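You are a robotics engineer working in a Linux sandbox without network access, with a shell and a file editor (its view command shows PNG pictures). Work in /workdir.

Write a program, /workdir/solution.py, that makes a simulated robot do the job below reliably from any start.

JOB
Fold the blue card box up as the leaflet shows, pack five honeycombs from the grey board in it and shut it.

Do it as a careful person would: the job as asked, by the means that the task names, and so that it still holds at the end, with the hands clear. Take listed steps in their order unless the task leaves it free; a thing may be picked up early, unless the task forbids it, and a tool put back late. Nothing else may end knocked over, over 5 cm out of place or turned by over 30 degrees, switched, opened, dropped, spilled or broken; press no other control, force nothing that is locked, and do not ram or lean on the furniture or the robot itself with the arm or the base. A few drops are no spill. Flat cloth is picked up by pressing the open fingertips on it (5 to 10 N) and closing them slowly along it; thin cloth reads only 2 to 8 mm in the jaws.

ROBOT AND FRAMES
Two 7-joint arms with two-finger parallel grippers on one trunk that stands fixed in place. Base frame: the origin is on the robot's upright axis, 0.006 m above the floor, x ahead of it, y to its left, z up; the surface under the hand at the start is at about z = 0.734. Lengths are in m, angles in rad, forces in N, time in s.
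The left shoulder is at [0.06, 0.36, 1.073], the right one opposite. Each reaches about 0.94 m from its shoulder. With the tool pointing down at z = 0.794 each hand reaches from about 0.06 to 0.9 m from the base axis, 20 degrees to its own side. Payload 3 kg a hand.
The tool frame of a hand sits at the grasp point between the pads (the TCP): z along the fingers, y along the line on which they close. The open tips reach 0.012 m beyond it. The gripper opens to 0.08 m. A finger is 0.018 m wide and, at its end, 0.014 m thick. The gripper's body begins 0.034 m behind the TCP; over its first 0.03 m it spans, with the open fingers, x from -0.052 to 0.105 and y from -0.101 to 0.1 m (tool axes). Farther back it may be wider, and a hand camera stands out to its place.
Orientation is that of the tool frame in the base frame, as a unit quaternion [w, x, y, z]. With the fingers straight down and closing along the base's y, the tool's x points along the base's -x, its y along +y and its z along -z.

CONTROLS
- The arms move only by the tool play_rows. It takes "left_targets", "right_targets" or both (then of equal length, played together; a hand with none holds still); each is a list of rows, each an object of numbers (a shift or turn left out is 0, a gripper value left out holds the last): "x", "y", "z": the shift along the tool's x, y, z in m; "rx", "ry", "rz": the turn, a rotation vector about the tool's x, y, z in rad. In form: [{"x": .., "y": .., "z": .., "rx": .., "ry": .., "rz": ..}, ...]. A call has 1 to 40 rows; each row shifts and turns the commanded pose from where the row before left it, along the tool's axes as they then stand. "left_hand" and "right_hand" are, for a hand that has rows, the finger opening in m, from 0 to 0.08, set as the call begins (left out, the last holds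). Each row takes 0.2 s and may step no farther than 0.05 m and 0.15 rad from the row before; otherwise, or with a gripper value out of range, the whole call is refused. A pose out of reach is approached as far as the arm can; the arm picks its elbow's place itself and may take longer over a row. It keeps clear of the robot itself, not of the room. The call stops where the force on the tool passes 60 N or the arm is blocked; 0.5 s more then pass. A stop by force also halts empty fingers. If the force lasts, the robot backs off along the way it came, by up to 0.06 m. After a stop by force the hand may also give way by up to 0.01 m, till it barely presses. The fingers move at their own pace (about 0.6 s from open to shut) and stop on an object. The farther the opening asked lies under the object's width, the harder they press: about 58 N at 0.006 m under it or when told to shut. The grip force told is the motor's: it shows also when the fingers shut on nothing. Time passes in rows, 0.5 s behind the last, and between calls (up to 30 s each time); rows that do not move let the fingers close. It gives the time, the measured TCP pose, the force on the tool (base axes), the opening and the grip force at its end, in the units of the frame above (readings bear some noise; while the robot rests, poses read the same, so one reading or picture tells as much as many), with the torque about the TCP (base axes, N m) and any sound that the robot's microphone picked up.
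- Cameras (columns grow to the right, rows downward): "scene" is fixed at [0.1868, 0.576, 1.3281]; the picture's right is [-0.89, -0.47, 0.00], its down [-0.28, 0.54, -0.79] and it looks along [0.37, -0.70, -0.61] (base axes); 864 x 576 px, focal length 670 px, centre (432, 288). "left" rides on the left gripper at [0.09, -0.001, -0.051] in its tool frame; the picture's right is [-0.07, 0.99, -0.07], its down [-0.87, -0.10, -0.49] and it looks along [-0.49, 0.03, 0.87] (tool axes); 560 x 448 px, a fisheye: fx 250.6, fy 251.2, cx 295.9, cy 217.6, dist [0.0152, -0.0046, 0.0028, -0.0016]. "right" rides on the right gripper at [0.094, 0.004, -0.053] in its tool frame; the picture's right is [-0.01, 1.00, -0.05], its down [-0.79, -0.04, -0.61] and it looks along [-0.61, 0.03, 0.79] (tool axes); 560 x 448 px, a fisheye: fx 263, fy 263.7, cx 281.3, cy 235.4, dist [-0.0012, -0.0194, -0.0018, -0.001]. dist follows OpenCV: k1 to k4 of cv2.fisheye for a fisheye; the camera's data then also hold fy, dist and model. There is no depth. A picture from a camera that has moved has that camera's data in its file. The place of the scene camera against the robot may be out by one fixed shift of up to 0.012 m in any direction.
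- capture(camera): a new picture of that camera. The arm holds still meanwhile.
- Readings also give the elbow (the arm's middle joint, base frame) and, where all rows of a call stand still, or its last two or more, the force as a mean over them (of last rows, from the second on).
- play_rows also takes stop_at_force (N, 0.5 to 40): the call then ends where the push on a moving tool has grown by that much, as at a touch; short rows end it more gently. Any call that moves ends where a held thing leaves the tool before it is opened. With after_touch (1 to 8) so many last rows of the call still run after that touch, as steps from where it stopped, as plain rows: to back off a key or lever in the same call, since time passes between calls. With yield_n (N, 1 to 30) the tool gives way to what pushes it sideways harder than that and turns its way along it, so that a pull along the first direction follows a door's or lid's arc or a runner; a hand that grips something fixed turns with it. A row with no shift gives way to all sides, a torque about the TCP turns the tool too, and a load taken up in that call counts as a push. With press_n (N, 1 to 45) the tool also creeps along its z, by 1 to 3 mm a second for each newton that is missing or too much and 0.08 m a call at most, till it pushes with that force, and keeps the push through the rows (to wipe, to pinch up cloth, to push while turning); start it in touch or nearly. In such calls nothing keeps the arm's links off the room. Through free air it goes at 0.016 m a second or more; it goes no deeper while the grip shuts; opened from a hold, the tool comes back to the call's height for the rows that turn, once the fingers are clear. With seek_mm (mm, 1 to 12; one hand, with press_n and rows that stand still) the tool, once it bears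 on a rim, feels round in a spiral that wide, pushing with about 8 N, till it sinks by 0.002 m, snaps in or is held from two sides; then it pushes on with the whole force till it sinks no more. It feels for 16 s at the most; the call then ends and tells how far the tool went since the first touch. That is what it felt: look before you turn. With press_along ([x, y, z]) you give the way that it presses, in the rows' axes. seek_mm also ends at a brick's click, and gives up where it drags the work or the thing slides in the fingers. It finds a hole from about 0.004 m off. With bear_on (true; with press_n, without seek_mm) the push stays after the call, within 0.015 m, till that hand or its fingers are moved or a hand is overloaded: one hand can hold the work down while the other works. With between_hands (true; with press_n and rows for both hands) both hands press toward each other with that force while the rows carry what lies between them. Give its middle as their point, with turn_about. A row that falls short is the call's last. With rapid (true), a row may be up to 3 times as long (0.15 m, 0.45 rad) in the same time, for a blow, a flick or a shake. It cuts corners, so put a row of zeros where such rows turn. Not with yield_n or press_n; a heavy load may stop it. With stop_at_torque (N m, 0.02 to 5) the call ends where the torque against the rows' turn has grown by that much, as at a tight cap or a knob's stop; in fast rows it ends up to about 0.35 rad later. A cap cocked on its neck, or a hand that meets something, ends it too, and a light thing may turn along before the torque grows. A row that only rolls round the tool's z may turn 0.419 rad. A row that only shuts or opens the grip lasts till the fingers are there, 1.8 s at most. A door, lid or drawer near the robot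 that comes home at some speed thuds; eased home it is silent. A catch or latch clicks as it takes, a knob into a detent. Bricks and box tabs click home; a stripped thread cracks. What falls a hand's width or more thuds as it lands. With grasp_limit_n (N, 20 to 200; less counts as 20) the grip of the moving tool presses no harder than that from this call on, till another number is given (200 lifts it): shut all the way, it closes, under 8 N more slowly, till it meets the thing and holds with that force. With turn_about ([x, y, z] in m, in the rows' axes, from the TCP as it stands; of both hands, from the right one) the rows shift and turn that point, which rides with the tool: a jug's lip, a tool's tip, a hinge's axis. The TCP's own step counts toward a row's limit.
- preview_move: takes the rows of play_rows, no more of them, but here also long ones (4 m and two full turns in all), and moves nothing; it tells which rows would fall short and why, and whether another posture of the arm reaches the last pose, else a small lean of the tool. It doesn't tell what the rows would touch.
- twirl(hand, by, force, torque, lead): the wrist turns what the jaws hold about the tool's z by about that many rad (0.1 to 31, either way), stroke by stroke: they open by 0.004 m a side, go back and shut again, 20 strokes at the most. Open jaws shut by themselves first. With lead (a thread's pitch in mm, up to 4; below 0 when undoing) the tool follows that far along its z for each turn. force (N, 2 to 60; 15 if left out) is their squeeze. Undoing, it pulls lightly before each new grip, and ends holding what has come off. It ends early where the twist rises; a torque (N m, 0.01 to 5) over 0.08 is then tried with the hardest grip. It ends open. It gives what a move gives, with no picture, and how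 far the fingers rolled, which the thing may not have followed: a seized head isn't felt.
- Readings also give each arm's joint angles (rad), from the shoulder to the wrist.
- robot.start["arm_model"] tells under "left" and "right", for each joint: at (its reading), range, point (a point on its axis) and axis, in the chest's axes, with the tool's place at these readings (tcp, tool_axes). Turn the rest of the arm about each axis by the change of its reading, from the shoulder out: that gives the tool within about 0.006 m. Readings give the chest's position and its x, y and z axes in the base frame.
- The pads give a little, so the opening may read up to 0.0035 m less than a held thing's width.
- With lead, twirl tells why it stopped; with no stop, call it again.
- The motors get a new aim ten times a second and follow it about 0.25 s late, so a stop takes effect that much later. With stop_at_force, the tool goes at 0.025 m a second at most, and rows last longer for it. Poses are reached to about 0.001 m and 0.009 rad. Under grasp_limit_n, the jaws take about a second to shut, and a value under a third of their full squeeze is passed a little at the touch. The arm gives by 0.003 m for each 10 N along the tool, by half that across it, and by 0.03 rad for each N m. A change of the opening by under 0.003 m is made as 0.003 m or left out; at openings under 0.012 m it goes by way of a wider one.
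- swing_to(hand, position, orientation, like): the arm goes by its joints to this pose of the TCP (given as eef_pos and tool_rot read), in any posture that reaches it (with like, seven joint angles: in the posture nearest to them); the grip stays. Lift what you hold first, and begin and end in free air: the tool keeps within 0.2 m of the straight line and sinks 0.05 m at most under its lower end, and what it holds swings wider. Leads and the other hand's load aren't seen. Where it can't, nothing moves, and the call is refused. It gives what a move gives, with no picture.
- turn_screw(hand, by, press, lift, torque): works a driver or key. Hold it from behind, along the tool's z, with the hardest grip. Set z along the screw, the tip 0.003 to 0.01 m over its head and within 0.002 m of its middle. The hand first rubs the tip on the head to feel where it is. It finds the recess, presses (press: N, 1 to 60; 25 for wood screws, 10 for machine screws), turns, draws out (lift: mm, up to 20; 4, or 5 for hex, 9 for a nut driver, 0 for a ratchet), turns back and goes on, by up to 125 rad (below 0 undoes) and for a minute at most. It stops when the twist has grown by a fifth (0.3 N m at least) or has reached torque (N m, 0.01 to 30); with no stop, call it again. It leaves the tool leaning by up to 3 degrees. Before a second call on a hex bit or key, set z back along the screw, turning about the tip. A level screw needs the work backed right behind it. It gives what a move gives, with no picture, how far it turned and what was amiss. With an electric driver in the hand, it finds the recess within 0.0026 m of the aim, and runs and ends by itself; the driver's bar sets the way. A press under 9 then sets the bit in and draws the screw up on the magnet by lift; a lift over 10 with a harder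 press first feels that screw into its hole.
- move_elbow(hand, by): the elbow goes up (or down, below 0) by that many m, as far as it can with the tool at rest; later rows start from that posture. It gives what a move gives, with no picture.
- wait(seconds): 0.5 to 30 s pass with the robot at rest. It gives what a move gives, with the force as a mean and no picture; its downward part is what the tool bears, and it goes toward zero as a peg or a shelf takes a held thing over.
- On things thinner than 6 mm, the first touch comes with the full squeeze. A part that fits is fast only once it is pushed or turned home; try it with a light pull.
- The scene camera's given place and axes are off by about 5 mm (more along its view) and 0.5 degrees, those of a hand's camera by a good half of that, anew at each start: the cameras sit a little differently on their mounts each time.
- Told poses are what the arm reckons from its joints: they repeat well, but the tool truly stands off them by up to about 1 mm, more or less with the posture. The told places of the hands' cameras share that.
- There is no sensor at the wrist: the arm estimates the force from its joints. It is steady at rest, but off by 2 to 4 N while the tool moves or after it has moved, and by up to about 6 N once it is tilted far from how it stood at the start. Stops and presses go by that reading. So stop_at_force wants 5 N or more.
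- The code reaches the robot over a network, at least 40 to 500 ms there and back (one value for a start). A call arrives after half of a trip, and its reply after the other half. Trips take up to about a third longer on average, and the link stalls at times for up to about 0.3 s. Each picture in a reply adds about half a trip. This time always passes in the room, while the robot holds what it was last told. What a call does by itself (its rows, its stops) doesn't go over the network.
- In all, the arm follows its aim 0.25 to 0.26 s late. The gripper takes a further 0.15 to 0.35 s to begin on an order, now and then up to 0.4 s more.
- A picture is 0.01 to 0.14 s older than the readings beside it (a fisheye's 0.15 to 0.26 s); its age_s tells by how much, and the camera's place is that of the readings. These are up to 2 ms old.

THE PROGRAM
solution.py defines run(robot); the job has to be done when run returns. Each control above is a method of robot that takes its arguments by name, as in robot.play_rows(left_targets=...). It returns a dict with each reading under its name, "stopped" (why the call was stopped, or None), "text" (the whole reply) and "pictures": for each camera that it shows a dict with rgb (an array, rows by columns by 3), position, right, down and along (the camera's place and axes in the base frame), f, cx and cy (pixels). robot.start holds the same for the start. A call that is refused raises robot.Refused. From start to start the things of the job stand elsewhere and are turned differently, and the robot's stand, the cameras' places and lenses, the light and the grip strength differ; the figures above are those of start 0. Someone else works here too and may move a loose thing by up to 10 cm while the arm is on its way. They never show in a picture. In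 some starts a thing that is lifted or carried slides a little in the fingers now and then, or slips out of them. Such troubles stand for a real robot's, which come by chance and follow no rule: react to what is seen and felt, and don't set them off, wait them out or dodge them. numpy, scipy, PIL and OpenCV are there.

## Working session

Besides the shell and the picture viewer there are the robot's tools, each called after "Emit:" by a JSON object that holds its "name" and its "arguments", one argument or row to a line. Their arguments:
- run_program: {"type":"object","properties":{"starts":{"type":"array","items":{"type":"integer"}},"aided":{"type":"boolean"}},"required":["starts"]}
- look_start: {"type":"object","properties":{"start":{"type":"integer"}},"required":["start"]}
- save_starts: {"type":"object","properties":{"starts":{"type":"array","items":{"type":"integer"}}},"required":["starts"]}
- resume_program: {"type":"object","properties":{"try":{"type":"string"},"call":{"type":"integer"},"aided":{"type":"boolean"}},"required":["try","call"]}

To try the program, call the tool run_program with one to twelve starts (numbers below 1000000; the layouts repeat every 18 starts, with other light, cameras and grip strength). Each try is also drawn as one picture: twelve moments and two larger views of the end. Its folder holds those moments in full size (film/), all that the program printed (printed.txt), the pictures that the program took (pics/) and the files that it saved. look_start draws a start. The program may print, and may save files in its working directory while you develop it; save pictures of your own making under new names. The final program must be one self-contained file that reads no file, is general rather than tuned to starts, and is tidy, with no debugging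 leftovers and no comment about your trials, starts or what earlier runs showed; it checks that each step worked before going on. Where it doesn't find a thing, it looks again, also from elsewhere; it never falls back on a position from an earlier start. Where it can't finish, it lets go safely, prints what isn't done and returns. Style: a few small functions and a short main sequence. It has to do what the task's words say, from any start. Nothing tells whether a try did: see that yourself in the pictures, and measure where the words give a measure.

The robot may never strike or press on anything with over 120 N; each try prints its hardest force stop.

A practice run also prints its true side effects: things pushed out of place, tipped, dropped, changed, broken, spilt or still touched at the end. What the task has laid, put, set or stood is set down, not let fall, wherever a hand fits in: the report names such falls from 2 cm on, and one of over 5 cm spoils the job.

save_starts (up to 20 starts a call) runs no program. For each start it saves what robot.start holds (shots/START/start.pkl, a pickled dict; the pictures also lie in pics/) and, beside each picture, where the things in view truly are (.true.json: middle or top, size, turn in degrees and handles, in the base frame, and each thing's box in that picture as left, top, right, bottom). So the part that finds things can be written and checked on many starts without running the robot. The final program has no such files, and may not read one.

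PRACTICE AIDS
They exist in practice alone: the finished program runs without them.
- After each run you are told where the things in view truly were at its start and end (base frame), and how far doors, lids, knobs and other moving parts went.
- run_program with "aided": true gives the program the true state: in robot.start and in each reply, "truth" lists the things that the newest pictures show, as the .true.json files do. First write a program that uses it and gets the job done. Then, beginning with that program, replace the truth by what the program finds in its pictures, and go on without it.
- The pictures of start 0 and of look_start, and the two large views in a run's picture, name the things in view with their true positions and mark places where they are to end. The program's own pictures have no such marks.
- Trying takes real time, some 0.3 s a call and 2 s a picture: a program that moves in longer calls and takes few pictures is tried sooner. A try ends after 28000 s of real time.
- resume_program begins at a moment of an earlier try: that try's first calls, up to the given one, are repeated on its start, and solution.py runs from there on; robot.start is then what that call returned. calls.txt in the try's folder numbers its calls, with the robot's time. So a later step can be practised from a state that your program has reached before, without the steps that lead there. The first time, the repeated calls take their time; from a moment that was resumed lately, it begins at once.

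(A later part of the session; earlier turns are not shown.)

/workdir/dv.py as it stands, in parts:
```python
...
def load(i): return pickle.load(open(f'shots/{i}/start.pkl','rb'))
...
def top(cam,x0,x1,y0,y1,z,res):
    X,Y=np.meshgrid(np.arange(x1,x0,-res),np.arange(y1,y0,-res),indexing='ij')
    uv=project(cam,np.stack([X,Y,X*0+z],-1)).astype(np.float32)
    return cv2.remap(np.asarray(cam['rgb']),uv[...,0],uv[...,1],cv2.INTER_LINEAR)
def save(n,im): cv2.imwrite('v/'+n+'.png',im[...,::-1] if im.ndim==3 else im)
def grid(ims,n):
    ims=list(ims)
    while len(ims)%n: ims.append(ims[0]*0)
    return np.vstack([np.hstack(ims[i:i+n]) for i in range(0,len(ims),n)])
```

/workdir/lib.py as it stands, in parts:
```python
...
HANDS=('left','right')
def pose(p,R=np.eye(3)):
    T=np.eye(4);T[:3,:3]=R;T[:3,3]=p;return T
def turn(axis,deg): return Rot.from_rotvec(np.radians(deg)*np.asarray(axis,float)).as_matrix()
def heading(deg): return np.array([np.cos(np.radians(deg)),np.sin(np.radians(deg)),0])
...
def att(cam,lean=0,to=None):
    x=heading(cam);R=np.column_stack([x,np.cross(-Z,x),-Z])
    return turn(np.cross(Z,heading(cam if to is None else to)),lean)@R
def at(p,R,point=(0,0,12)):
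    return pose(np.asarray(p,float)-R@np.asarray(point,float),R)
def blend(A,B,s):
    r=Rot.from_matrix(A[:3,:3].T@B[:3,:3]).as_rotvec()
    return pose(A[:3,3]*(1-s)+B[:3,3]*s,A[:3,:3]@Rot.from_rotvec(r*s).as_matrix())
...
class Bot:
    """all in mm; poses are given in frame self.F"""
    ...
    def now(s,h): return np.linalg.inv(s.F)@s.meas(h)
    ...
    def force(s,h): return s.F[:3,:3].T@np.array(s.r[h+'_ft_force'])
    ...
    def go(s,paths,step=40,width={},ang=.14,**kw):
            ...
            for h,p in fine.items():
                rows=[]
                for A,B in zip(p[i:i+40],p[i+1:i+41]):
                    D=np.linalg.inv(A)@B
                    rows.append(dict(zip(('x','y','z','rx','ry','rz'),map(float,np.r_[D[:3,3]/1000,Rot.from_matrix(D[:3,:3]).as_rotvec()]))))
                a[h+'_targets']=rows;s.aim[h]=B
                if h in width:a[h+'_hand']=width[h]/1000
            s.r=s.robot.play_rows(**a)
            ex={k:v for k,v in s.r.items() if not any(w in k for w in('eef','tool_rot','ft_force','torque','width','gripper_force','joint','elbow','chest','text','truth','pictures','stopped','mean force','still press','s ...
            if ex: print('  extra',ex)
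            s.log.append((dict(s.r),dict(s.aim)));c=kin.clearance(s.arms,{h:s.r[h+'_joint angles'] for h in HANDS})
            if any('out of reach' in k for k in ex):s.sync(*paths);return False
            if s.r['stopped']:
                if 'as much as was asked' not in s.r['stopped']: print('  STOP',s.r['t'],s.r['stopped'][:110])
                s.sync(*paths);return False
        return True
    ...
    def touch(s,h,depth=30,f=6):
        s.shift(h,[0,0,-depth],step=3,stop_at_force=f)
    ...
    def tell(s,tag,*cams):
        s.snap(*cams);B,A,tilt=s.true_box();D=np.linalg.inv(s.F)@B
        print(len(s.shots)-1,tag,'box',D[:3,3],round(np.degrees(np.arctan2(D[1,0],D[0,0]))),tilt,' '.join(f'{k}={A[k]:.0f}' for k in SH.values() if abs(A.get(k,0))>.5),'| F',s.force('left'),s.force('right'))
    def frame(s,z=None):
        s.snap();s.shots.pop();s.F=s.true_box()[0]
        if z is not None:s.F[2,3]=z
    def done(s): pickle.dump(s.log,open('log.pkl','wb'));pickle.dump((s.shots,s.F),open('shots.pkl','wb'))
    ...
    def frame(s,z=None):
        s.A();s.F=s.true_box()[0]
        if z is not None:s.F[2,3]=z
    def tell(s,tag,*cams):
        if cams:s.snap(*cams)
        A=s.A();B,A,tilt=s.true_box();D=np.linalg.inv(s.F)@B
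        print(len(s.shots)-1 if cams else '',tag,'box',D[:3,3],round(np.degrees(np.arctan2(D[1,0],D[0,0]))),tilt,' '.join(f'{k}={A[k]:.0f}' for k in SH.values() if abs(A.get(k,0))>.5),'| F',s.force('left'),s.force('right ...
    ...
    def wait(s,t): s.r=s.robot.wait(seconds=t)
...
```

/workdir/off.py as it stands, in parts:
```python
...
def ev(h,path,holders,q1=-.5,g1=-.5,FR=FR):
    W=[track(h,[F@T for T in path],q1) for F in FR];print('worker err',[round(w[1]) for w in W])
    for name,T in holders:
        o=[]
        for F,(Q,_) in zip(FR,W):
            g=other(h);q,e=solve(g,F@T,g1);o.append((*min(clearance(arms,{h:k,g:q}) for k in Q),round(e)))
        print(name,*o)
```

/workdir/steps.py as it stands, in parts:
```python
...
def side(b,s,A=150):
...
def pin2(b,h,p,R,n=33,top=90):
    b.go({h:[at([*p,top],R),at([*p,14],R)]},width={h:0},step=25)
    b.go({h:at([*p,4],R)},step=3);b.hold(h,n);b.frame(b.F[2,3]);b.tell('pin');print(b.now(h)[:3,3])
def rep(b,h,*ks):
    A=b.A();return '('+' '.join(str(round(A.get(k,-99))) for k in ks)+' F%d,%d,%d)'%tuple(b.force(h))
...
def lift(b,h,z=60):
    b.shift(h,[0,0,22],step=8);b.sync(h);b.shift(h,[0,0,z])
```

Emit:
{"name": "resume_program", "arguments": {
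  "try": "034_start11",
  "call": 151,
  "aided": true
}}

```text
start 11: the program ran to its end; ended at 442 s after 53 calls; force stops 0; side effects: none; picture: runs/035_start11/film.png
truly, at the start (base frame, m): blue card box middle [0.438, 0.039, 0.744], turned -85.0 degrees; honeycomb middle [0.52, -0.158, 0.771], turned -161.0 degrees; blue card box inside top [0.44, 0.039, 0.746], turned -85.0 degrees; honeycomb middle [0.473, -0.211, 0.771], turned -80.0 degrees; honeycomb middle [0.615, -0.244, 0.771], turned -127.0 degrees; honeycomb middle [0.526, -0.228, 0.771], turned -164.0 degrees; honeycomb middle [0.57, -0.295, 0.771], turned 159.0 degrees; blue card box left back ear middle [0.528, 0.15, 0.744], turned to 0.0 degrees (shut 90.0, open 0.0); blue card box back wall middle [0.537, 0.047, 0.744], turned to -0.0 degrees (shut 90.0, open 0.0); blue card box left lid wing middle [0.626, 0.148, 0.744], turned to 0.0 degrees (shut 90.0, open 0.0); blue card box lid middle [0.631, 0.054, 0.744], turned to 0.0 degrees (shut 90.0, open 0.0); blue card box left side middle [0.43, 0.142, 0.744], turned to 0.0 degrees (shut 90.0, open 0.0); blue card box right back ear middle [0.545, -0.057, 0.744], turned to 0.0 degrees (shut 90.0, open 0.0); blue card box right lid wing middle [0.641, -0.039, 0.744], turned to 0.0 degrees (shut 90.0, open 0.0); blue card box lid flap middle [0.72, 0.061, 0.744], turned to 0.0 degrees (shut 90.0, open 0.0); blue card box right side middle [0.447, -0.065, 0.744], turned to 0.0 degrees (shut 90.0, open 0.0)
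truly, at the end (base frame, m): blue card box middle [0.48, 0.087, 0.744], turned -85.0 degrees; honeycomb middle [0.52, -0.158, 0.771], turned -161.0 degrees; blue card box inside top [0.482, 0.087, 0.746], turned -85.0 degrees; honeycomb middle [0.473, -0.211, 0.771], turned -80.0 degrees; honeycomb middle [0.615, -0.244, 0.771], turned -127.0 degrees; honeycomb middle [0.526, -0.228, 0.771], turned -164.0 degrees; honeycomb middle [0.57, -0.295, 0.771], turned 159.0 degrees; blue card box left lid wing middle [0.668, 0.18, 0.761], turned to 95.3 degrees (shut 90.0, open 0.0); blue card box lid middle [0.672, 0.104, 0.744], turned to -0.0 degrees (shut 90.0, open 0.0); blue card box lid flap middle [0.761, 0.113, 0.744], turned to 0.1 degrees (shut 90.0, open 0.0); blue card box left back ear middle [0.55, 0.15, 0.767], turned to 84.7 degrees (shut 90.0, open 0.0); blue card box right lid wing middle [0.684, 0.011, 0.744], turned to 0.1 degrees (shut 90.0, open 0.0); blue card box back wall middle [0.579, 0.096, 0.744], turned to -0.0 degrees (shut 90.0, open 0.0); blue card box right back ear middle [0.562, 0.037, 0.767], turned to 80.4 degrees (shut 90.0, open 0.0); blue card box left side middle [0.472, 0.168, 0.767], turned to 89.6 degrees (shut 90.0, open 0.0); box leaflet middle [0.928, 0.178, 0.875], turned -90.0 degrees
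truly, parts that move: blue card box left back ear turns from 90 (shut) to 0 (open) degrees: 0 at the start, 0 to 84.7 on the way, 84.7 at the end; blue card box back wall turns from 90 (shut) to 0 (open) degrees: -0 at the start, -2.6 to -0 on the way, -0 at the end; blue card box left lid wing turns from 90 (shut) to 0 (open) degrees: 0 at the start, 0 to 160.1 on the way, 95.3 at the end; blue card box lid turns from 90 (shut) to 0 (open) degrees: 0 at the start, 0 to 2.1 on the way, -0 at the end; blue card box left side turns from 90 (shut) to 0 (open) degrees: 0 at the start, 0 to 89.7 on the way, 89.6 at the end; blue card box right back ear turns from 90 (shut) to 0 (open) degrees: 0 at the start, 0 to 80.5 on the way, 80.4 at the end; blue card box right lid wing turns from 90 (shut) to 0 (open) degrees: 0 at the start, 0 to 0.1 on the way, 0.1 at the end; blue card box lid flap turns from 90 (shut) to 0 (open) degrees: 0 at the start, 0 to 0.1 on the way, 0.1 at the end
  16.3]
30 (0 F1,0,-2)55 (0 F0,0,0)80 (0 F1,0,0)105 (0 F0,0,1)130 (0 F1,0,1)155 (0 F1,0,1) free box [-0.  -0.  -0.2] 0 0 LS=90 RS=90 LBE=85 RBE=80 | F [ 1.4  3.6 32.5] [ 0.4 -1.3 -0.8]
 pin box [ 0.   0.  -0.2] 0 0 LS=90 RS=90 LBE=85 RBE=80 | F [ 1.3  1.1 -0.5] [-0.5 -0.8 32.6]
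[ 43.2 203.7  16.2]
30 (23 F-9,1,-3)55 (50 F-10,-1,4)80 (83 F-5,10,12)105 (106 F-3,0,0)130 (134 F-4,0,2)155 (160 F-4,1,2) free box [-0.1 -1.  -1. ] 0 0 LS=90 RS=90 LW=95 LBE=85 RBE=80 | F [-0.4  0.5 -0.9] [-2.2  0.7 33.6]
 pin box [ 0.  0. -1.] 0 0 LS=90 RS=90 LW=95 LBE=85 RBE=80 | F [ 1.4  5.3 31. ] [0.9 0.  0.8]
[-49.2 165.6  16.1]
  close 412.6 (31, 'l7', 'wrist') 107
  extra {'right hand out of reach, approached as far as the arm can': 'row 3 (row 3: the arm is stretched; short by 0.017 m and 0.017 rad)'}
  close 418.4 (31, 'l7', 'wrist') 48
  extra {'right hand out of reach, approached as far as the arm can': 'row 1 (row 1: the arm is stretched; short by 0.004 m and 0.0 rad)'}
  close 420.3 (36, 'l7', 'wrist') 52
  extra {'right hand out of reach, approached as far as the arm can': 'row 1 (row 1: the arm is stretched; short by 0.004 m and 0.0 rad)'}
30 (0 F0,0,-1)  close 421.4 (47, 'l7', 'wrist') 69
  extra {'right hand out of reach, approached as far as the arm can': 'row 1 (row 1: the arm is stretched; short by 0.005 m and 0.017 rad)'}
55 (0 F0,0,-1)  close 422.5 (57, 'l7', 'wrist') 71
  extra {'right hand out of reach, approached as far as the arm can': 'row 1 (row 1: the arm is stretched; short by 0.005 m and 0.017 rad)'}
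80 (0 F0,0,0)  close 423.6 (50, 'l7', 'wrist') 59
  extra {'right hand out of reach, approached as far as the arm can': 'row 1 (row 1: the arm is stretched; short by 0.005 m and 0.035 rad)'}
105 (0 F-1,0,0)  close 424.6 (50, 'l7', 'wrist') 48
  extra {'right hand out of reach, approached as far as the arm can': 'row 1 (row 1: the arm is stretched; short by 0.005 m and 0.035 rad)'}
130 (0 F0,0,0)  close 425.7 (41, 'l7', 'wrist') 37
  extra {'right hand out of reach, approached as far as the arm can': 'row 1 (row 1: the arm is stretched; short by 0.004 m and 0.035 rad)'}
155 (0 F1,1,0)  close 435.7 (43, 'l7', 'wrist') 67
  extra {'right hand out of reach, approached as far as the arm can': 'row 1 (row 1: the arm is stretched; short by 0.008 m and 0.052 rad)'}
 free box [  0.    0.  -59.2] 0 0 LS=90 RS=90 LW=95 LBE=85 RBE=80 | F [ 1.   4.1 33.8] [-0.9 -1.6 -0.8]
1 end box [ -1.3  -2.9 -59.2] 0 0 LS=90 LW=95 LBE=85 RBE=80 | F [-0.6  1.  -1.6] [ 2.2  0.2 -1.3]
```

```bash
cd /workdir && python3 -c "
import pickle,numpy as np
np.set_printoptions(precision=1,suppress=True)
L=pickle.load(open('runs/035_start11/log.pkl','rb'))
for r,a in L[3:9]: print(r['t'],np.array(r['right_eef_pos'])*1000,a['right'][:3,3],r['right_ft_force'])
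for r,a in L[20:26]: print(r['t'],np.array(r['left_eef_pos'])*1000,a['left'][:3,3],r['left_ft_force'])
"; cat kin.py off.py; cat > t6.py <<'E'
from dv import *
L=[]
for i in range(18):
    s=load(i);im=top(s['pictures']['scene'],.1,1.1,-.65,.8,.74,.0044).copy()
    for h in 'right','left':
        c=s['pictures'][h];t=top(c,.1,1.1,-.65,.8,.74,.0044);m=im.sum(2)==0;im[m]=t[m]
    im=(255*(im/255.)**.7).astype(np.uint8)
    P=lambda x,y:(int((.8-y)/.0044),int((1.1-x)/.0044))
    for y in .36,-.36:cv2.circle(im,P(.06,y),int(.79/.0044),(255,0,0),1)
    cv2.drawMarker(im,P(.5,0),(255,0,255),0,10)
    cv2.putText(im,str(i),(3,15),0,.6,(255,0,255),2);L.append(im)
save('a',grid(L,5))
E
python3 t6.py
```

```text
327.3 [700.  -27.1 865.2] [700.8 -27.2 865. ] [-0.8, -1.3, 0.0]
331.0 [706.5 -28.7 765.7] [708.  -29.4 765.2] [-0.1, -1.3, 0.7]
332.9 [706.5 -29.  754.7] [708.  -29.4 735.2] [2.7, -1.0, 1.4]
334.8 [708.1 -20.7 755.1] [707.1 -19.5 754.7] [1.9, -6.3, 1.0]
337.0 [707.1 -15.7 770.2] [706.8 -16.1 770.2] [0.0, -1.5, -2.2]
338.8 [706.4  -7.4 778.9] [706.   -7.4 779. ] [0.0, -0.4, -1.0]
373.1 [681.4 239.5 765.9] [681.4 239.5 764.7] [0.5, -0.6, 1.6]
375.1 [680.7 239.3 755.5] [681.4 239.5 734.7] [0.3, 0.1, 2.1]
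376.9 [682.6 232.8 755.3] [682.3 229.6 755.5] [-3.5, 6.7, 2.6]
378.9 [683.  230.6 768.8] [682.6 226.2 771. ] [0.5, 9.3, -3.3]
380.8 [683.9 221.7 781.2] [683.4 217.5 779.8] [-2.3, 10.0, 4.1]
383.3 [692.3 202.1 788.8] [687.1 199.  782.3] [9.9, 6.4, 12.1]
import numpy as np
from scipy.spatial.transform import Rotation as Rot
def skew(a): return np.array([[0,-a[2],a[1]],[a[2],0,-a[0]],[-a[1],a[0],0]])
class Arm:
    def __init__(s,start,h):
        s.h=h;m=start['arm_model'][h];c=np.array(start['chest position'])*1000
        s.q0=np.array(m['at']);s.lim=np.array(m['range']);s.p=np.array(m['point'])*1000+c
        s.a=np.array(m['axis']);s.a/=np.linalg.norm(s.a,axis=1)[:,None];s.K=[skew(a) for a in s.a]
        s.tcp=np.array(m['tcp'])*1000+c;s.R=Rot.from_matrix(np.array(m['tool_axes']).T).as_matrix()
    def fk(s,q):
        R=np.eye(3);t=np.zeros(3);P=[];A=[]
        for i in range(7):
            P.append(R@s.p[i]+t);A.append(R@s.a[i]);d=q[i]-s.q0[i];K=s.K[i]
            R=R@(np.eye(3)+np.sin(d)*K+(1-np.cos(d))*K@K);t=P[-1]-R@s.p[i]
        T=np.eye(4);T[:3,:3]=R@s.R;T[:3,3]=R@s.tcp+t
        return T,np.array(P),np.array(A)
    def ik(s,T,q,n=15):
        q=np.array(q,float)
        for _ in range(n):
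            F,P,A=s.fk(q);e=np.r_[(T[:3,3]-F[:3,3])/1000,.3*Rot.from_matrix(T[:3,:3]@F[:3,:3].T).as_rotvec()]
            if np.linalg.norm(e)<1e-4:break
            J=np.vstack([np.cross(A,F[:3,3]-P).T/1000,.3*A.T])
            for _ in range(2):
                d=J.T@np.linalg.solve(J@J.T+1e-4*np.eye(6),e)
                J[:,((q+d<s.lim[:,0])|(q+d>s.lim[:,1]))]=0
            q=np.clip(q+d*min(1,.3/max(abs(d).max(),1e-9)),*s.lim.T)
        return q,np.linalg.norm(e)*1000
    def balls(s,q):
        T,P,A=s.fk(q);w=P[4];y=A[5]*(-1 if s.h=='left' else 1);f=A[4]*np.sign(A[4]@(w-P[3]));t=lambda *p:(T@np.r_[p,1])[:3]
        C=[('upper',P[1],P[2],62),('elbow',P[3]-55*A[3],P[3]+55*A[3],60),('fore',w-384*f,w-215*f,58),('plate',w-190*f+55*y,w+90*y,38),('wrist',w-10*y,w+85*y,52),
           ('l6',w,t(0,0,-207),48),('l7',t(0,0,-250),t(0,0,-135),47),('bump',t(0,0,-125),t(0,62,-125),34),('hand',t(0,-74,-88),t(0,74,-88),33),('palm',t(0,-82,-55),t(0,82,-55),22),
           ('cam',t(30,0,-90),t(102,0,-62),24),('fing',t(0,-8,-25),t(0,8,-25),18),('tip',t(0,-5,1),t(0,5,1),11)]
        B=[];N=[]
        for n,a,b,r in C:
            for k in np.linspace(0,1,int(np.linalg.norm(a-b)/(.5*r))+2):B.append(np.r_[a+(b-a)*k,r]);N.append(n)
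        return np.array(B),N
def clearance(arms,qs):
    (A,na),(B,nb)=[arms[h].balls(qs[h]) for h in ('left','right')]
    D=np.linalg.norm(A[:,None,:3]-B[None,:,:3],axis=2)-A[:,None,3]-B[None,:,3]
    i,j=np.unravel_index(D.argmin(),D.shape);return round(D[i,j]),na[i],nb[j]
from lib import *
from kin import *
from dv import load
d=load(11);arms={h:Arm(d,h) for h in HANDS}
def solve(h,T,q1=-.5):
    a=arms[h];q=a.q0.copy();T0=a.fk(q)[0];M=pose(T[:3,3]+[0,0,60],att(90 if h=='left' else 270))
    for k in np.linspace(0,1,6):q,e=a.ik(blend(T0,M,k),q)
    for _ in range(40):
        if abs(q1-q[0])<.03:break
        q[0]+=np.clip(q1-q[0],-.2,.2);q[2]-=np.clip(q1-q[0],-.15,.15);q,e=a.ik(M,q)
    for k in np.linspace(0,1,6):q,e=a.ik(blend(M,T,k),q)
    return q,e
def track(h,P,q1=-.5):
    q,e=solve(h,P[0],q1);Q=[];E=[]
    for T in P:q,e=arms[h].ik(T,q,30);Q.append(q);E.append(e)
    return Q,max(E)
FR=[pose([x,y,742],turn(Z,a)) for x,y,a in((450,0,-90),(560,0,-90),(470,240,-72))]
def other(h):return HANDS[h=='left']
def ev(h,path,holders,q1=-.5,g1=-.5,FR=FR):
    W=[track(h,[F@T for T in path],q1) for F in FR];print('worker err',[round(w[1]) for w in W])
    for name,T in holders:
        o=[]
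        for F,(Q,_) in zip(FR,W):
            g=other(h);q,e=solve(g,F@T,g1);o.append((*min(clearance(arms,{h:k,g:q}) for k in Q),round(e)))
        print(name,*o)
```

View /workdir/v/a.png

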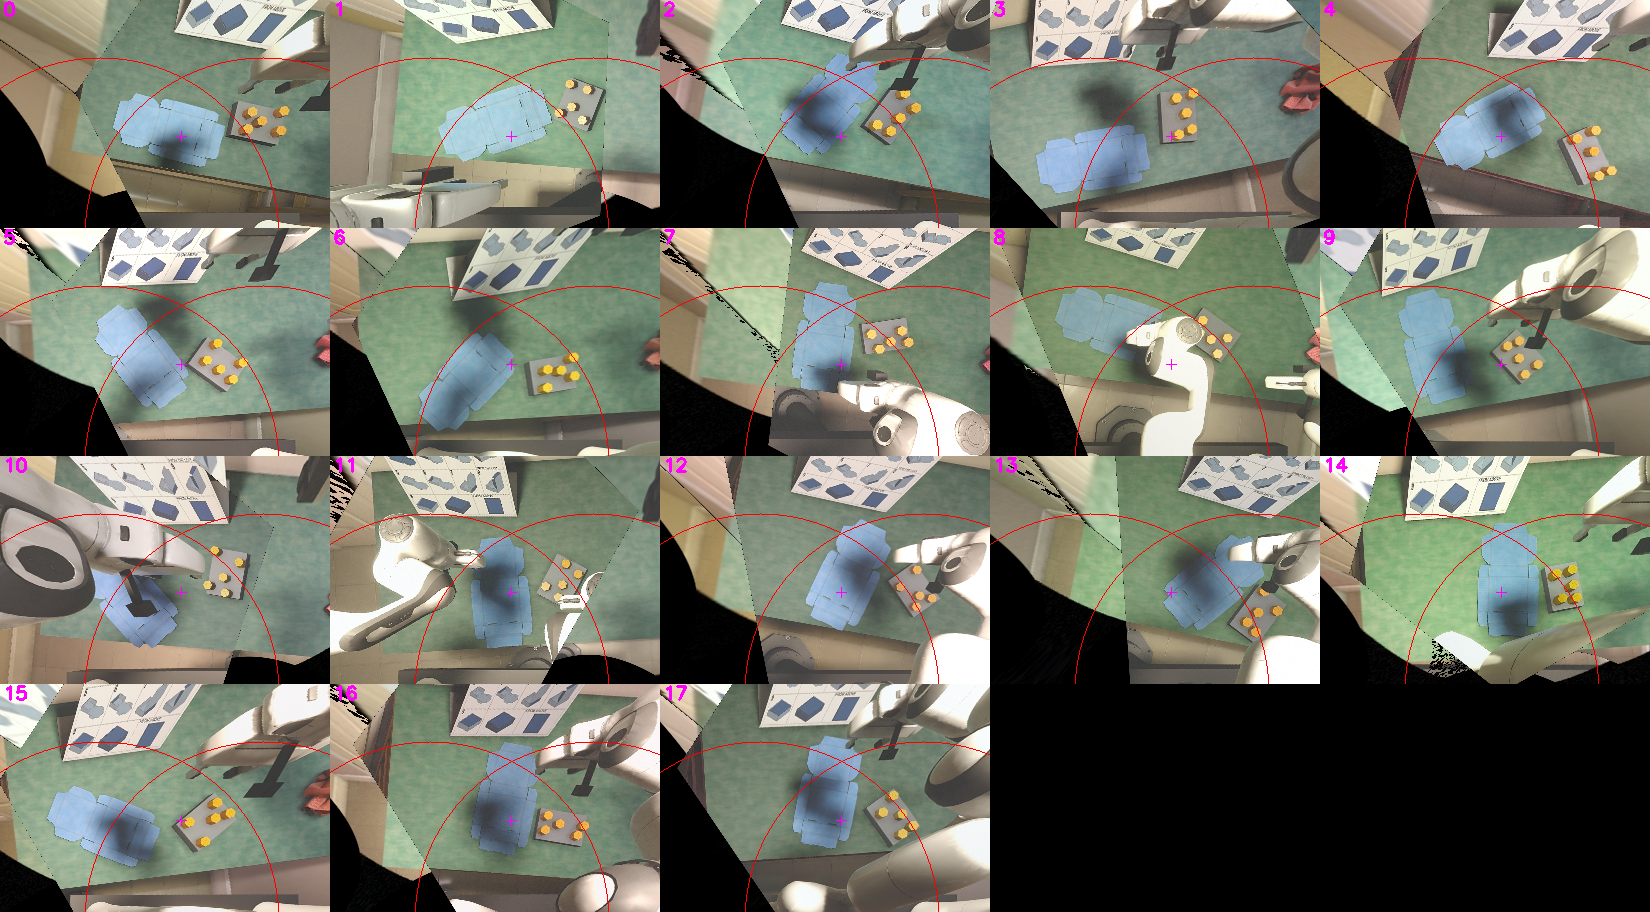

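```bash
cd /workdir
cat > s2.py <<'E'
from lib import *
from steps import pin2,rep,lift
def fold(b,h,c,d,L,A,cams,key,secs=8):
    D=heading(d);y=np.sign(att(cams[0])[:,1]@-D);P=np.array([0,14*y,12.]);Q=np.array([-9,0,12.]) if cams[1]!=cams[0] else P;c=np.r_[c,0.]
    def arc(a,r=None):
        k=np.interp(a,[65,105],[0,1]);r=r or np.interp(a,[50,85],[L-4.5,L-8]);cs,n=heading(a)[:2]
        return at(c+D*r*cs+Z*r*n,att(cams[0]*(1-k)+cams[1]*k,np.interp(a,[10,50],[0,14]),d),P*(1-k)+Q*k)
    assert b.go({h:[pose(Z*70)@arc(0,L+9),pose(Z*8)@arc(0,L+9)]},width={h:0})
    b.touch(h);c[2]=b.now(h)[2,3]-12
    b.go({h:[arc(0,L+9),arc(0,L-5)]},step=3)
    e=(b.now(h)[:3,3]-arc(0,L)[:3,3])@D;print('edge',round(e,1),'z',round(c[2],1),b.force(h));c+=e*D
    b.go({h:arc(0)},step=3)
    for a in range(25,A+24,25):b.go({h:[arc(min(k,A)) for k in range(a-20,a+1,5)]},step=5);print(a,rep(b,h,key),end='')
    b.wait(secs)
    b.go({h:[arc(min(A,125)),arc(100),pose(D*22+Z*5)@arc(100),pose(D*25+Z*50)@arc(100)]},step=12);b.tell('free')
def drag(b,x,y,a):
    h='right';G=lambda z:at([0,-73.2,z],att(0))
    assert b.go({h:[G(80),G(25)]},width={h:40},step=20)
    b.go({h:[G(25)]*5},width={h:0},grasp_limit_n=200)
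    P=np.linalg.inv(b.F)@pose([x,y,b.F[2,3]],turn(Z,a))
    assert b.go({h:[blend(np.eye(4),P,t)@G(26) for t in np.linspace(0,1,20)]},step=20);b.F=b.F@P
    b.go({h:[G(25)]*3},width={h:40});b.go({h:G(90)});b.tell('dragged')
E
cat > solution.py <<'E'
import sys;sys.path.insert(0,'/workdir')
from s2 import *
def run(robot):
    b=Bot(robot);b.frame(743.2)
    b.go({'left':at([-250,0,150],att(180))})
    drag(b,490,100,0);b.frame(743.2)
    pin2(b,'right',(0,152),att(270,10),42)
    fold(b,'left',(77.2,236),0,37.3,150,(90,90),'RW')
    fold(b,'left',(-77.2,236),180,37.3,150,(90,90),'LW')
    print('wings',b.r['t'])
    b.go({'left':at([0,320,90],att(90))})
    fold(b,'left',(0,264.5),90,37.5,110,(180,90),'FLAP',1)
    lift(b,'right');b.tell('end','right','scene')
    b.done()
E
cat > t7.py <<'E'
from off import *
FR=[pose([x,y,742],turn(Z,a)) for x,y,a in((490,100,0),(450,200,0),(600,50,0),(520,0,0))]
def arcs(c,d,L,A,cams):
    D=heading(d);y=np.sign(att(cams[0])[:,1]@-D);P=np.array([0,14*y,12.]);Q=np.array([-9,0,12.]) if cams[1]!=cams[0] else P;c=np.r_[c,0.]
    def arc(a,r=None):
        k=np.interp(a,[65,105],[0,1]);r=r or np.interp(a,[50,85],[L-4.5,L-8]);cs,n=heading(a)[:2]
        return at(c+D*r*cs+Z*r*n,att(cams[0]*(1-k)+cams[1]*k,np.interp(a,[10,50],[0,14]),d),P*(1-k)+Q*k)
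    return [arc(a) for a in range(0,A+1,15)]
if __name__=='__main__':
    Hd=[('lid',at([0,149,3],att(270,10)))]
    ev('left',arcs((77.2,236),0,37.3,150,(90,90)),Hd,-.8,-.8,FR)
    ev('left',arcs((-77.2,236),180,37.3,150,(90,90)),Hd,-.8,-.8,FR)
    ev('left',arcs((0,264.5),90,37.5,120,(180,90)),Hd,-.8,-.8,FR)
    ev('left',arcs((0,264.5),90,37.5,120,(0,90)),Hd,-.8,-.8,FR)
E
python3 t7.py
```

```text
worker err [0, 0, 0, 0]
lid (1, 'wrist', 'l7', 0) (-44, 'wrist', 'l7', 12) (17, 'wrist', 'l6', 0) (34, 'wrist', 'l6', 0)
worker err [0, 0, 0, 0]
lid (36, 'hand', 'l7', 0) (29, 'hand', 'l7', 12) (36, 'hand', 'l7', 0) (36, 'hand', 'l7', 0)
worker err [0, 0, 0, 0]
lid (39, 'palm', 'hand', 0) (-4, 'wrist', 'l7', 12) (39, 'palm', 'hand', 0) (39, 'palm', 'hand', 0)
worker err [0, 0, 0, 0]
lid (39, 'palm', 'hand', 0) (-3, 'wrist', 'l7', 12) (39, 'palm', 'hand', 0) (39, 'palm', 'hand', 0)
```

```bash
cd /workdir && cat > t8.py <<'E'
from off import *
FR=[pose([x,y,742],turn(Z,a)) for x,y,a in((490,100,0),(490,100,15),(450,200,20),(600,50,10),(520,0,10))]
def arcs(c,d,L,A,cams,l0,l1):
    D=heading(d);y=np.sign(att(cams[0])[:,1]@-D);P=np.array([0,14*y,12.]);Q=np.array([-9,0,12.]) if cams[1]!=cams[0] else P;c=np.r_[c,0.]
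    def arc(a,r=None):
        k=np.interp(a,[65,105],[0,1]);r=r or np.interp(a,[50,85],[L-4.5,L-8]);cs,n=heading(a)[:2]
        return at(c+D*r*cs+Z*r*n,turn([-1,0,0],np.interp(a,[10,50],[l0,l1]))@att(cams[0]*(1-k)+cams[1]*k,np.interp(a,[10,50],[0,14]),d),P*(1-k)+Q*k)
    return [arc(a) for a in range(0,A+1,15)]
Hd=[('lid',at([0,149,3],att(270,10))),('lid15',at([0,149,3],att(270,15))),('lid15u',at([-30,149,3],att(270,18,240)))]
for l in (0,0),(0,12):ev('left',arcs((77.2,236),0,37.3,150,(90,90),*l),Hd,-.8,-.8,FR)
E
python3 t8.py
```

```text
worker err [0, 0, 0, 0, 0]
lid (1, 'wrist', 'l7', 0) (13, 'wrist', 'l6', 0) (-21, 'wrist', 'l7', 0) (31, 'wrist', 'l6', 0) (36, 'hand', 'l7', 0)
lid15 (20, 'wrist', 'l6', 0) (32, 'wrist', 'l6', 0) (-1, 'wrist', 'l6', 0) (47, 'hand', 'hand', 0) (47, 'hand', 'hand', 0)
lid15u (40, 'wrist', 'l6', 0) (50, 'wrist', 'l6', 0) (26, 'wrist', 'l6', 0) (50, 'hand', 'hand', 0) (50, 'hand', 'hand', 0)
worker err [0, 0, 0, 0, 0]
lid (9, 'wrist', 'l6', 0) (27, 'wrist', 'l6', 0) (-11, 'wrist', 'l6', 0) (36, 'wrist', 'l7', 0) (39, 'hand', 'hand', 0)
lid15 (26, 'wrist', 'l7', 0) (46, 'wrist', 'l7', 0) (7, 'wrist', 'l7', 0) (47, 'hand', 'hand', 0) (47, 'hand', 'hand', 0)
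lid15u (43, 'wrist', 'l7', 0) (52, 'hand', 'hand', 0) (28, 'wrist', 'l7', 0) (52, 'hand', 'hand', 0) (52, 'hand', 'hand', 0)
```

```bash
cd /workdir && sed -i "s/drag(b,490,100,0)/drag(b,490,100,10)/; s/(0,152),att(270,10),42/(-12,153),att(270,18,240),42/" solution.py
```

```text
(no output)
```

Emit:
{"name": "resume_program", "arguments": {
  "try": "034_start11",
  "call": 151,
  "aided": true
}}

```text
start 11: the program crashed; ended at 410 s after 35 calls; force stops 1, the hardest at 102 N; side effects: cake box lid is still touched; picture: runs/036_start11/film.png
truly, at the start (base frame, m): blue card box middle [0.438, 0.039, 0.744], turned -85.0 degrees; honeycomb middle [0.52, -0.158, 0.771], turned -161.0 degrees; blue card box inside top [0.44, 0.039, 0.746], turned -85.0 degrees; honeycomb middle [0.473, -0.211, 0.771], turned -80.0 degrees; honeycomb middle [0.615, -0.244, 0.771], turned -127.0 degrees; honeycomb middle [0.526, -0.228, 0.771], turned -164.0 degrees; honeycomb middle [0.57, -0.295, 0.771], turned 159.0 degrees; blue card box left back ear middle [0.528, 0.15, 0.744], turned to 0.0 degrees (shut 90.0, open 0.0); blue card box back wall middle [0.537, 0.047, 0.744], turned to -0.0 degrees (shut 90.0, open 0.0); blue card box left lid wing middle [0.626, 0.148, 0.744], turned to 0.0 degrees (shut 90.0, open 0.0); blue card box lid middle [0.631, 0.054, 0.744], turned to 0.0 degrees (shut 90.0, open 0.0); blue card box left side middle [0.43, 0.142, 0.744], turned to 0.0 degrees (shut 90.0, open 0.0); blue card box right back ear middle [0.545, -0.057, 0.744], turned to 0.0 degrees (shut 90.0, open 0.0); blue card box right lid wing middle [0.641, -0.039, 0.744], turned to 0.0 degrees (shut 90.0, open 0.0); blue card box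 lid flap middle [0.72, 0.061, 0.744], turned to 0.0 degrees (shut 90.0, open 0.0); blue card box right side middle [0.447, -0.065, 0.744], turned to 0.0 degrees (shut 90.0, open 0.0)
truly, at the end (base frame, m): blue card box middle [0.489, 0.097, 0.744], turned 10.0 degrees; honeycomb middle [0.52, -0.158, 0.771], turned -161.0 degrees; blue card box inside top [0.489, 0.099, 0.746], turned 10.0 degrees; honeycomb middle [0.473, -0.211, 0.771], turned -80.0 degrees; honeycomb middle [0.615, -0.244, 0.771], turned -127.0 degrees; honeycomb middle [0.526, -0.228, 0.771], turned -164.0 degrees; honeycomb middle [0.57, -0.295, 0.771], turned 159.0 degrees; blue card box lid middle [0.456, 0.288, 0.744], turned to 0.1 degrees (shut 90.0, open 0.0); blue card box back wall middle [0.472, 0.195, 0.744], turned to -0.1 degrees (shut 90.0, open 0.0); blue card box lid flap middle [0.441, 0.376, 0.744], turned to 0.1 degrees (shut 90.0, open 0.0); blue card box left lid wing middle [0.38, 0.277, 0.761], turned to 91.4 degrees (shut 90.0, open 0.0); blue card box left back ear middle [0.421, 0.162, 0.767], turned to 84.7 degrees (shut 90.0, open 0.0); blue card box right back ear middle [0.532, 0.183, 0.767], turned to 80.4 degrees (shut 90.0, open 0.0); blue card box right lid wing middle [0.531, 0.303, 0.761], turned to 90.9 degrees (shut 90.0, open 0.0); blue card box left side middle [0.409, 0.083, 0.767], turned to 89.6 degrees (shut 90.0, open 0.0); blue card box right side middle [0.57, 0.111, 0.767], turned to 89.5 degrees (shut 90.0, open 0.0)
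truly, parts that move: blue card box left back ear turns from 90 (shut) to 0 (open) degrees: 0 at the start, 0 to 84.7 on the way, 84.7 at the end; blue card box back wall turns from 90 (shut) to 0 (open) degrees: -0 at the start, -0.1 to -0 on the way, -0.1 at the end; blue card box left lid wing turns from 90 (shut) to 0 (open) degrees: 0 at the start, 0 to 154 on the way, 91.4 at the end; blue card box lid turns from 90 (shut) to 0 (open) degrees: 0 at the start, 0 to 0.1 on the way, 0.1 at the end; blue card box left side turns from 90 (shut) to 0 (open) degrees: 0 at the start, 0 to 89.6 on the way, 89.6 at the end; blue card box right back ear turns from 90 (shut) to 0 (open) degrees: 0 at the start, 0 to 80.4 on the way, 80.4 at the end; blue card box right lid wing turns from 90 (shut) to 0 (open) degrees: 0 at the start, 0 to 153 on the way, 90.9 at the end; blue card box lid flap turns from 90 (shut) to 0 (open) degrees: 0 at the start, 0 to 0.1 on the way, 0.1 at the end
 dragged box [ 1.  -0.2 -0.7] 0 0 LS=90 RS=90 FW=89 WT=85 IW=94 LBE=85 RFE=90 | F [ 1.3  0.1 -0.4] [-0.   1.5  0. ]
 pin box [ 0.  -0.  -0.7] 0 0 LS=90 RS=90 LBE=85 RBE=80 | F [0.9 0.3 0.1] [ 5.1  3.9 39.2]
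[-14.8 149.9  16.2]
edge -1.9 z 0.2 [10.3 -1.4 -0.6]
25 (23 F12,0,-1)50 (48 F9,0,3)75 (75 F4,0,2)100 (99 F3,0,3)125 (125 F1,0,3)150 (152 F0,0,4) free box [ 0.  -0.  -0.7] 0 0 LS=90 RS=90 RW=91 LBE=85 RBE=80 | F [-0.6  0.5 -1.5] [ 5.9  5.1 40.9]
  close 374.7 (-13, 'wrist', 'l6') 0
  close 377.1 (-15, 'wrist', 'l6') 0
edge -1.2 z -0.3 [-14.7  -0.5   1. ]
  close 379.9 (-2, 'wrist', 'l7') 0
  close 380.9 (5, 'wrist', 'l7') 0
25 (22 F-16,1,0)50 (49 F-14,-2,8)75 (78 F-6,-2,1)100 (103 F-2,-3,1)  close 388.3 (-2, 'wrist', 'l7') 0
125 (130 F-1,-1,1)  close 390.3 (-10, 'wrist', 'l7') 0
150 (154 F-3,0,0) free box [-1.   0.2 -0.7] 0 0 LS=90 RS=90 LW=92 RW=91 LBE=85 RBE=80 | F [ 0.3 -1.   0.5] [ 3.9  3.4 43. ]
wings 403.8
  close 405.5 (-36, 'plate', 'l7') 0
  extra {'the left forearm leant on something, up to 61 N': '', 'hardest press of base, trunk or arm so far': '40 N'}
  STOP 409.8 stopped in row 14 (right hand): the force on the tool passed its limit at 102 N (the readings are from after t
Traceback (most recent call last):
  File "solution.py", line 12, in run
    fold(b,'left',(0,264.5),90,37.5,110,(180,90),'FLAP',1)
    ~~~~^^^^^^^^^^^^^^^^^^^^^^^^^^^^^^^^^^^^^^^^^^^^^^^^^^
  File "/workdir/s2.py", line 8, in fold
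    assert b.go({h:[pose(Z*70)@arc(0,L+9),pose(Z*8)@arc(0,L+9)]},width={h:0})
           ~~~~^^^^^^^^^^^^^^^^^^^^^^^^^^^^^^^^^^^^^^^^^^^^^^^^^^^^^^^^^^^^^^
AssertionError
```

```bash
cd /workdir; python3 -c "
import pickle,numpy as np
np.set_printoptions(precision=2,suppress=True,linewidth=200)
L=pickle.load(open('runs/035_start11/log.pkl','rb'))
for r,a in L[:1]: print(r['t'],r['left_eef_pos'],r['left_joint angles'],r['left_elbow'])
"; ls runs/036_start11 runs/036_start11/film; tail -8 runs/036_start11/calls.txt; python3 -c "
from off import *
for h in HANDS:print(arms[h].lim.T,'\n',arms[h].p,'\n',arms[h].a.round(2).tolist(),arms[h].q0)"
```

```text
321.5 [0.6783, 0.2364, 0.8657] [-0.89, 1.112, 1.232, 1.862, -1.056, 1.016, -0.742] [0.306, 0.541, 1.1891]
runs/036_start11:
calls.txt
film
film.png
printed.txt
solution.py

runs/036_start11/film:
00_298s.png
01_319s.png
02_319s.png
03_338s.png
04_338s.png
05_357s.png
06_357s.png
07_377s.png
08_377s.png
09_401s.png
10_401s.png
11_410s.png
179 386.5 s play_rows
180 388.3 s play_rows
181 390.3 s play_rows
182 392.1 s play_rows
183 400.9 s wait
184 403.8 s play_rows
185 405.5 s play_rows
186 409.8 s play_rows
[[-2.9 -1.7 -2.9  0.1 -2.9 -0.6 -3.6]
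 [ 2.9  1.7  2.9  3.   2.9  3.1  2.1]] 
 [[  60.   360.1 1073.1]
 [  60.   360.1 1073.1]
 [  94.3  346.9 1387. ]
 [ 166.5  308.2 1377.4]
 [ 469.7  143.6 1189.7]
 [ 469.7  143.6 1189.7]
 [ 546.8  101.3 1082.7]] 
 [[0.0, 0.0, -1.0], [0.36, 0.93, 0.0], [-0.11, 0.04, -0.99], [0.47, 0.88, -0.01], [-0.66, 0.36, 0.65], [0.48, 0.88, -0.0], [0.0, 0.0, 1.0]] [ 0.4  0.1  0.1  2.2 -0.   0.9  0.5]
[[-2.9 -1.7 -2.9  0.1 -2.9 -0.6 -3.6]
 [ 2.9  1.7  2.9  3.   2.9  3.1  2.1]] 
 [[  60.  -359.9 1073.1]
 [  60.  -359.9 1073.1]
 [-106.4 -358.6 1341.7]
 [ -36.5 -352.7 1385. ]
 [ 320.  -338.6 1220.7]
 [ 320.  -338.6 1220.7]
 [ 407.9 -336.1 1113.7]] 
 [[0.0, 0.0, 1.0], [0.01, 1.0, 0.0], [-0.53, 0.0, 0.85], [-0.06, 1.0, -0.04], [0.8, 0.02, -0.6], [-0.03, 1.0, 0.0], [-0.0, 0.0, -1.0]] [-0.  -0.6  0.1  2.8  0.1  0.9  0. ]
```

View /workdir/runs/036_start11/film.png

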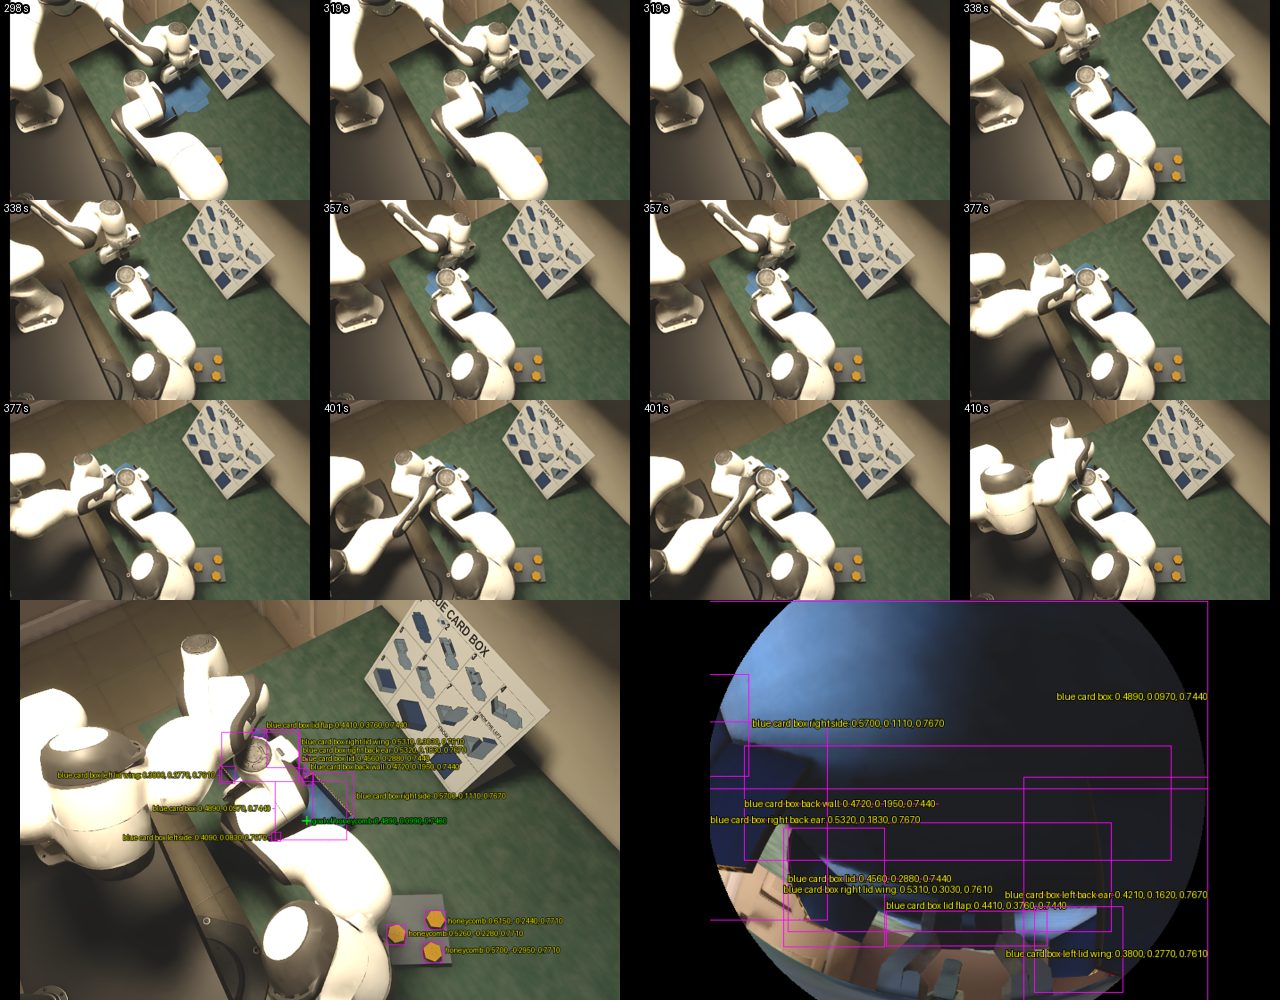

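```bash
cd /workdir && sed -n '150,176p' runs/036_start11/calls.txt | tr '\n' ';' ; cat > solution.py <<'E'
import sys;sys.path.insert(0,'/workdir')
from s2 import *
def run(robot):
    b=Bot(robot);b.frame(743.2)
    lift(b,'right');b.go({'right':at([0,-50,120],att(270))})
    def P(t): print(t,b.r['left_joint angles'],b.r['left_elbow'])
    P('0');h='left'
    for T in [at([u,236,70],att(90)) for u in (60,0,-60,-100,-138)]+[at([-138,236,10],att(90)),at([-110,236,50],att(90,14,180)),at([0,320,90],att(90)),at([0,320,90],att(180)),at([0,320,90],att(0)),at([120,236,70],att(90))]:
        q=b.r['left_joint angles']
        for t in np.linspace(0,1,6)[1:]:q,e=b.arms[h].ik(blend(b.aim[h],b.F@T,t),q)
        b.go({h:T});P(T[:3,3]);print('      pred',q.round(2).tolist())
    b.done()
E
```

```text
150 298.2 s play_rows;151 319.0 s wait;152 321.4 s play_rows;153 323.3 s play_rows;154 325.7 s play_rows;155 330.6 s play_rows;156 332.1 s play_rows;157 333.5 s play_rows;158 337.5 s play_rows;159 339.2 s play_rows;160 340.8 s play_rows;161 342.9 s play_rows;162 344.8 s play_rows;163 346.8 s play_rows;164 347.8 s play_rows;165 349.7 s play_rows;166 351.6 s play_rows;167 353.4 s play_rows;168 355.3 s play_rows;169 357.1 s play_rows;170 359.0 s play_rows;171 367.8 s wait;172 370.7 s play_rows;173 374.7 s play_rows;174 377.1 s play_rows;175 379.9 s play_rows;176 380.9 s play_rows;
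```

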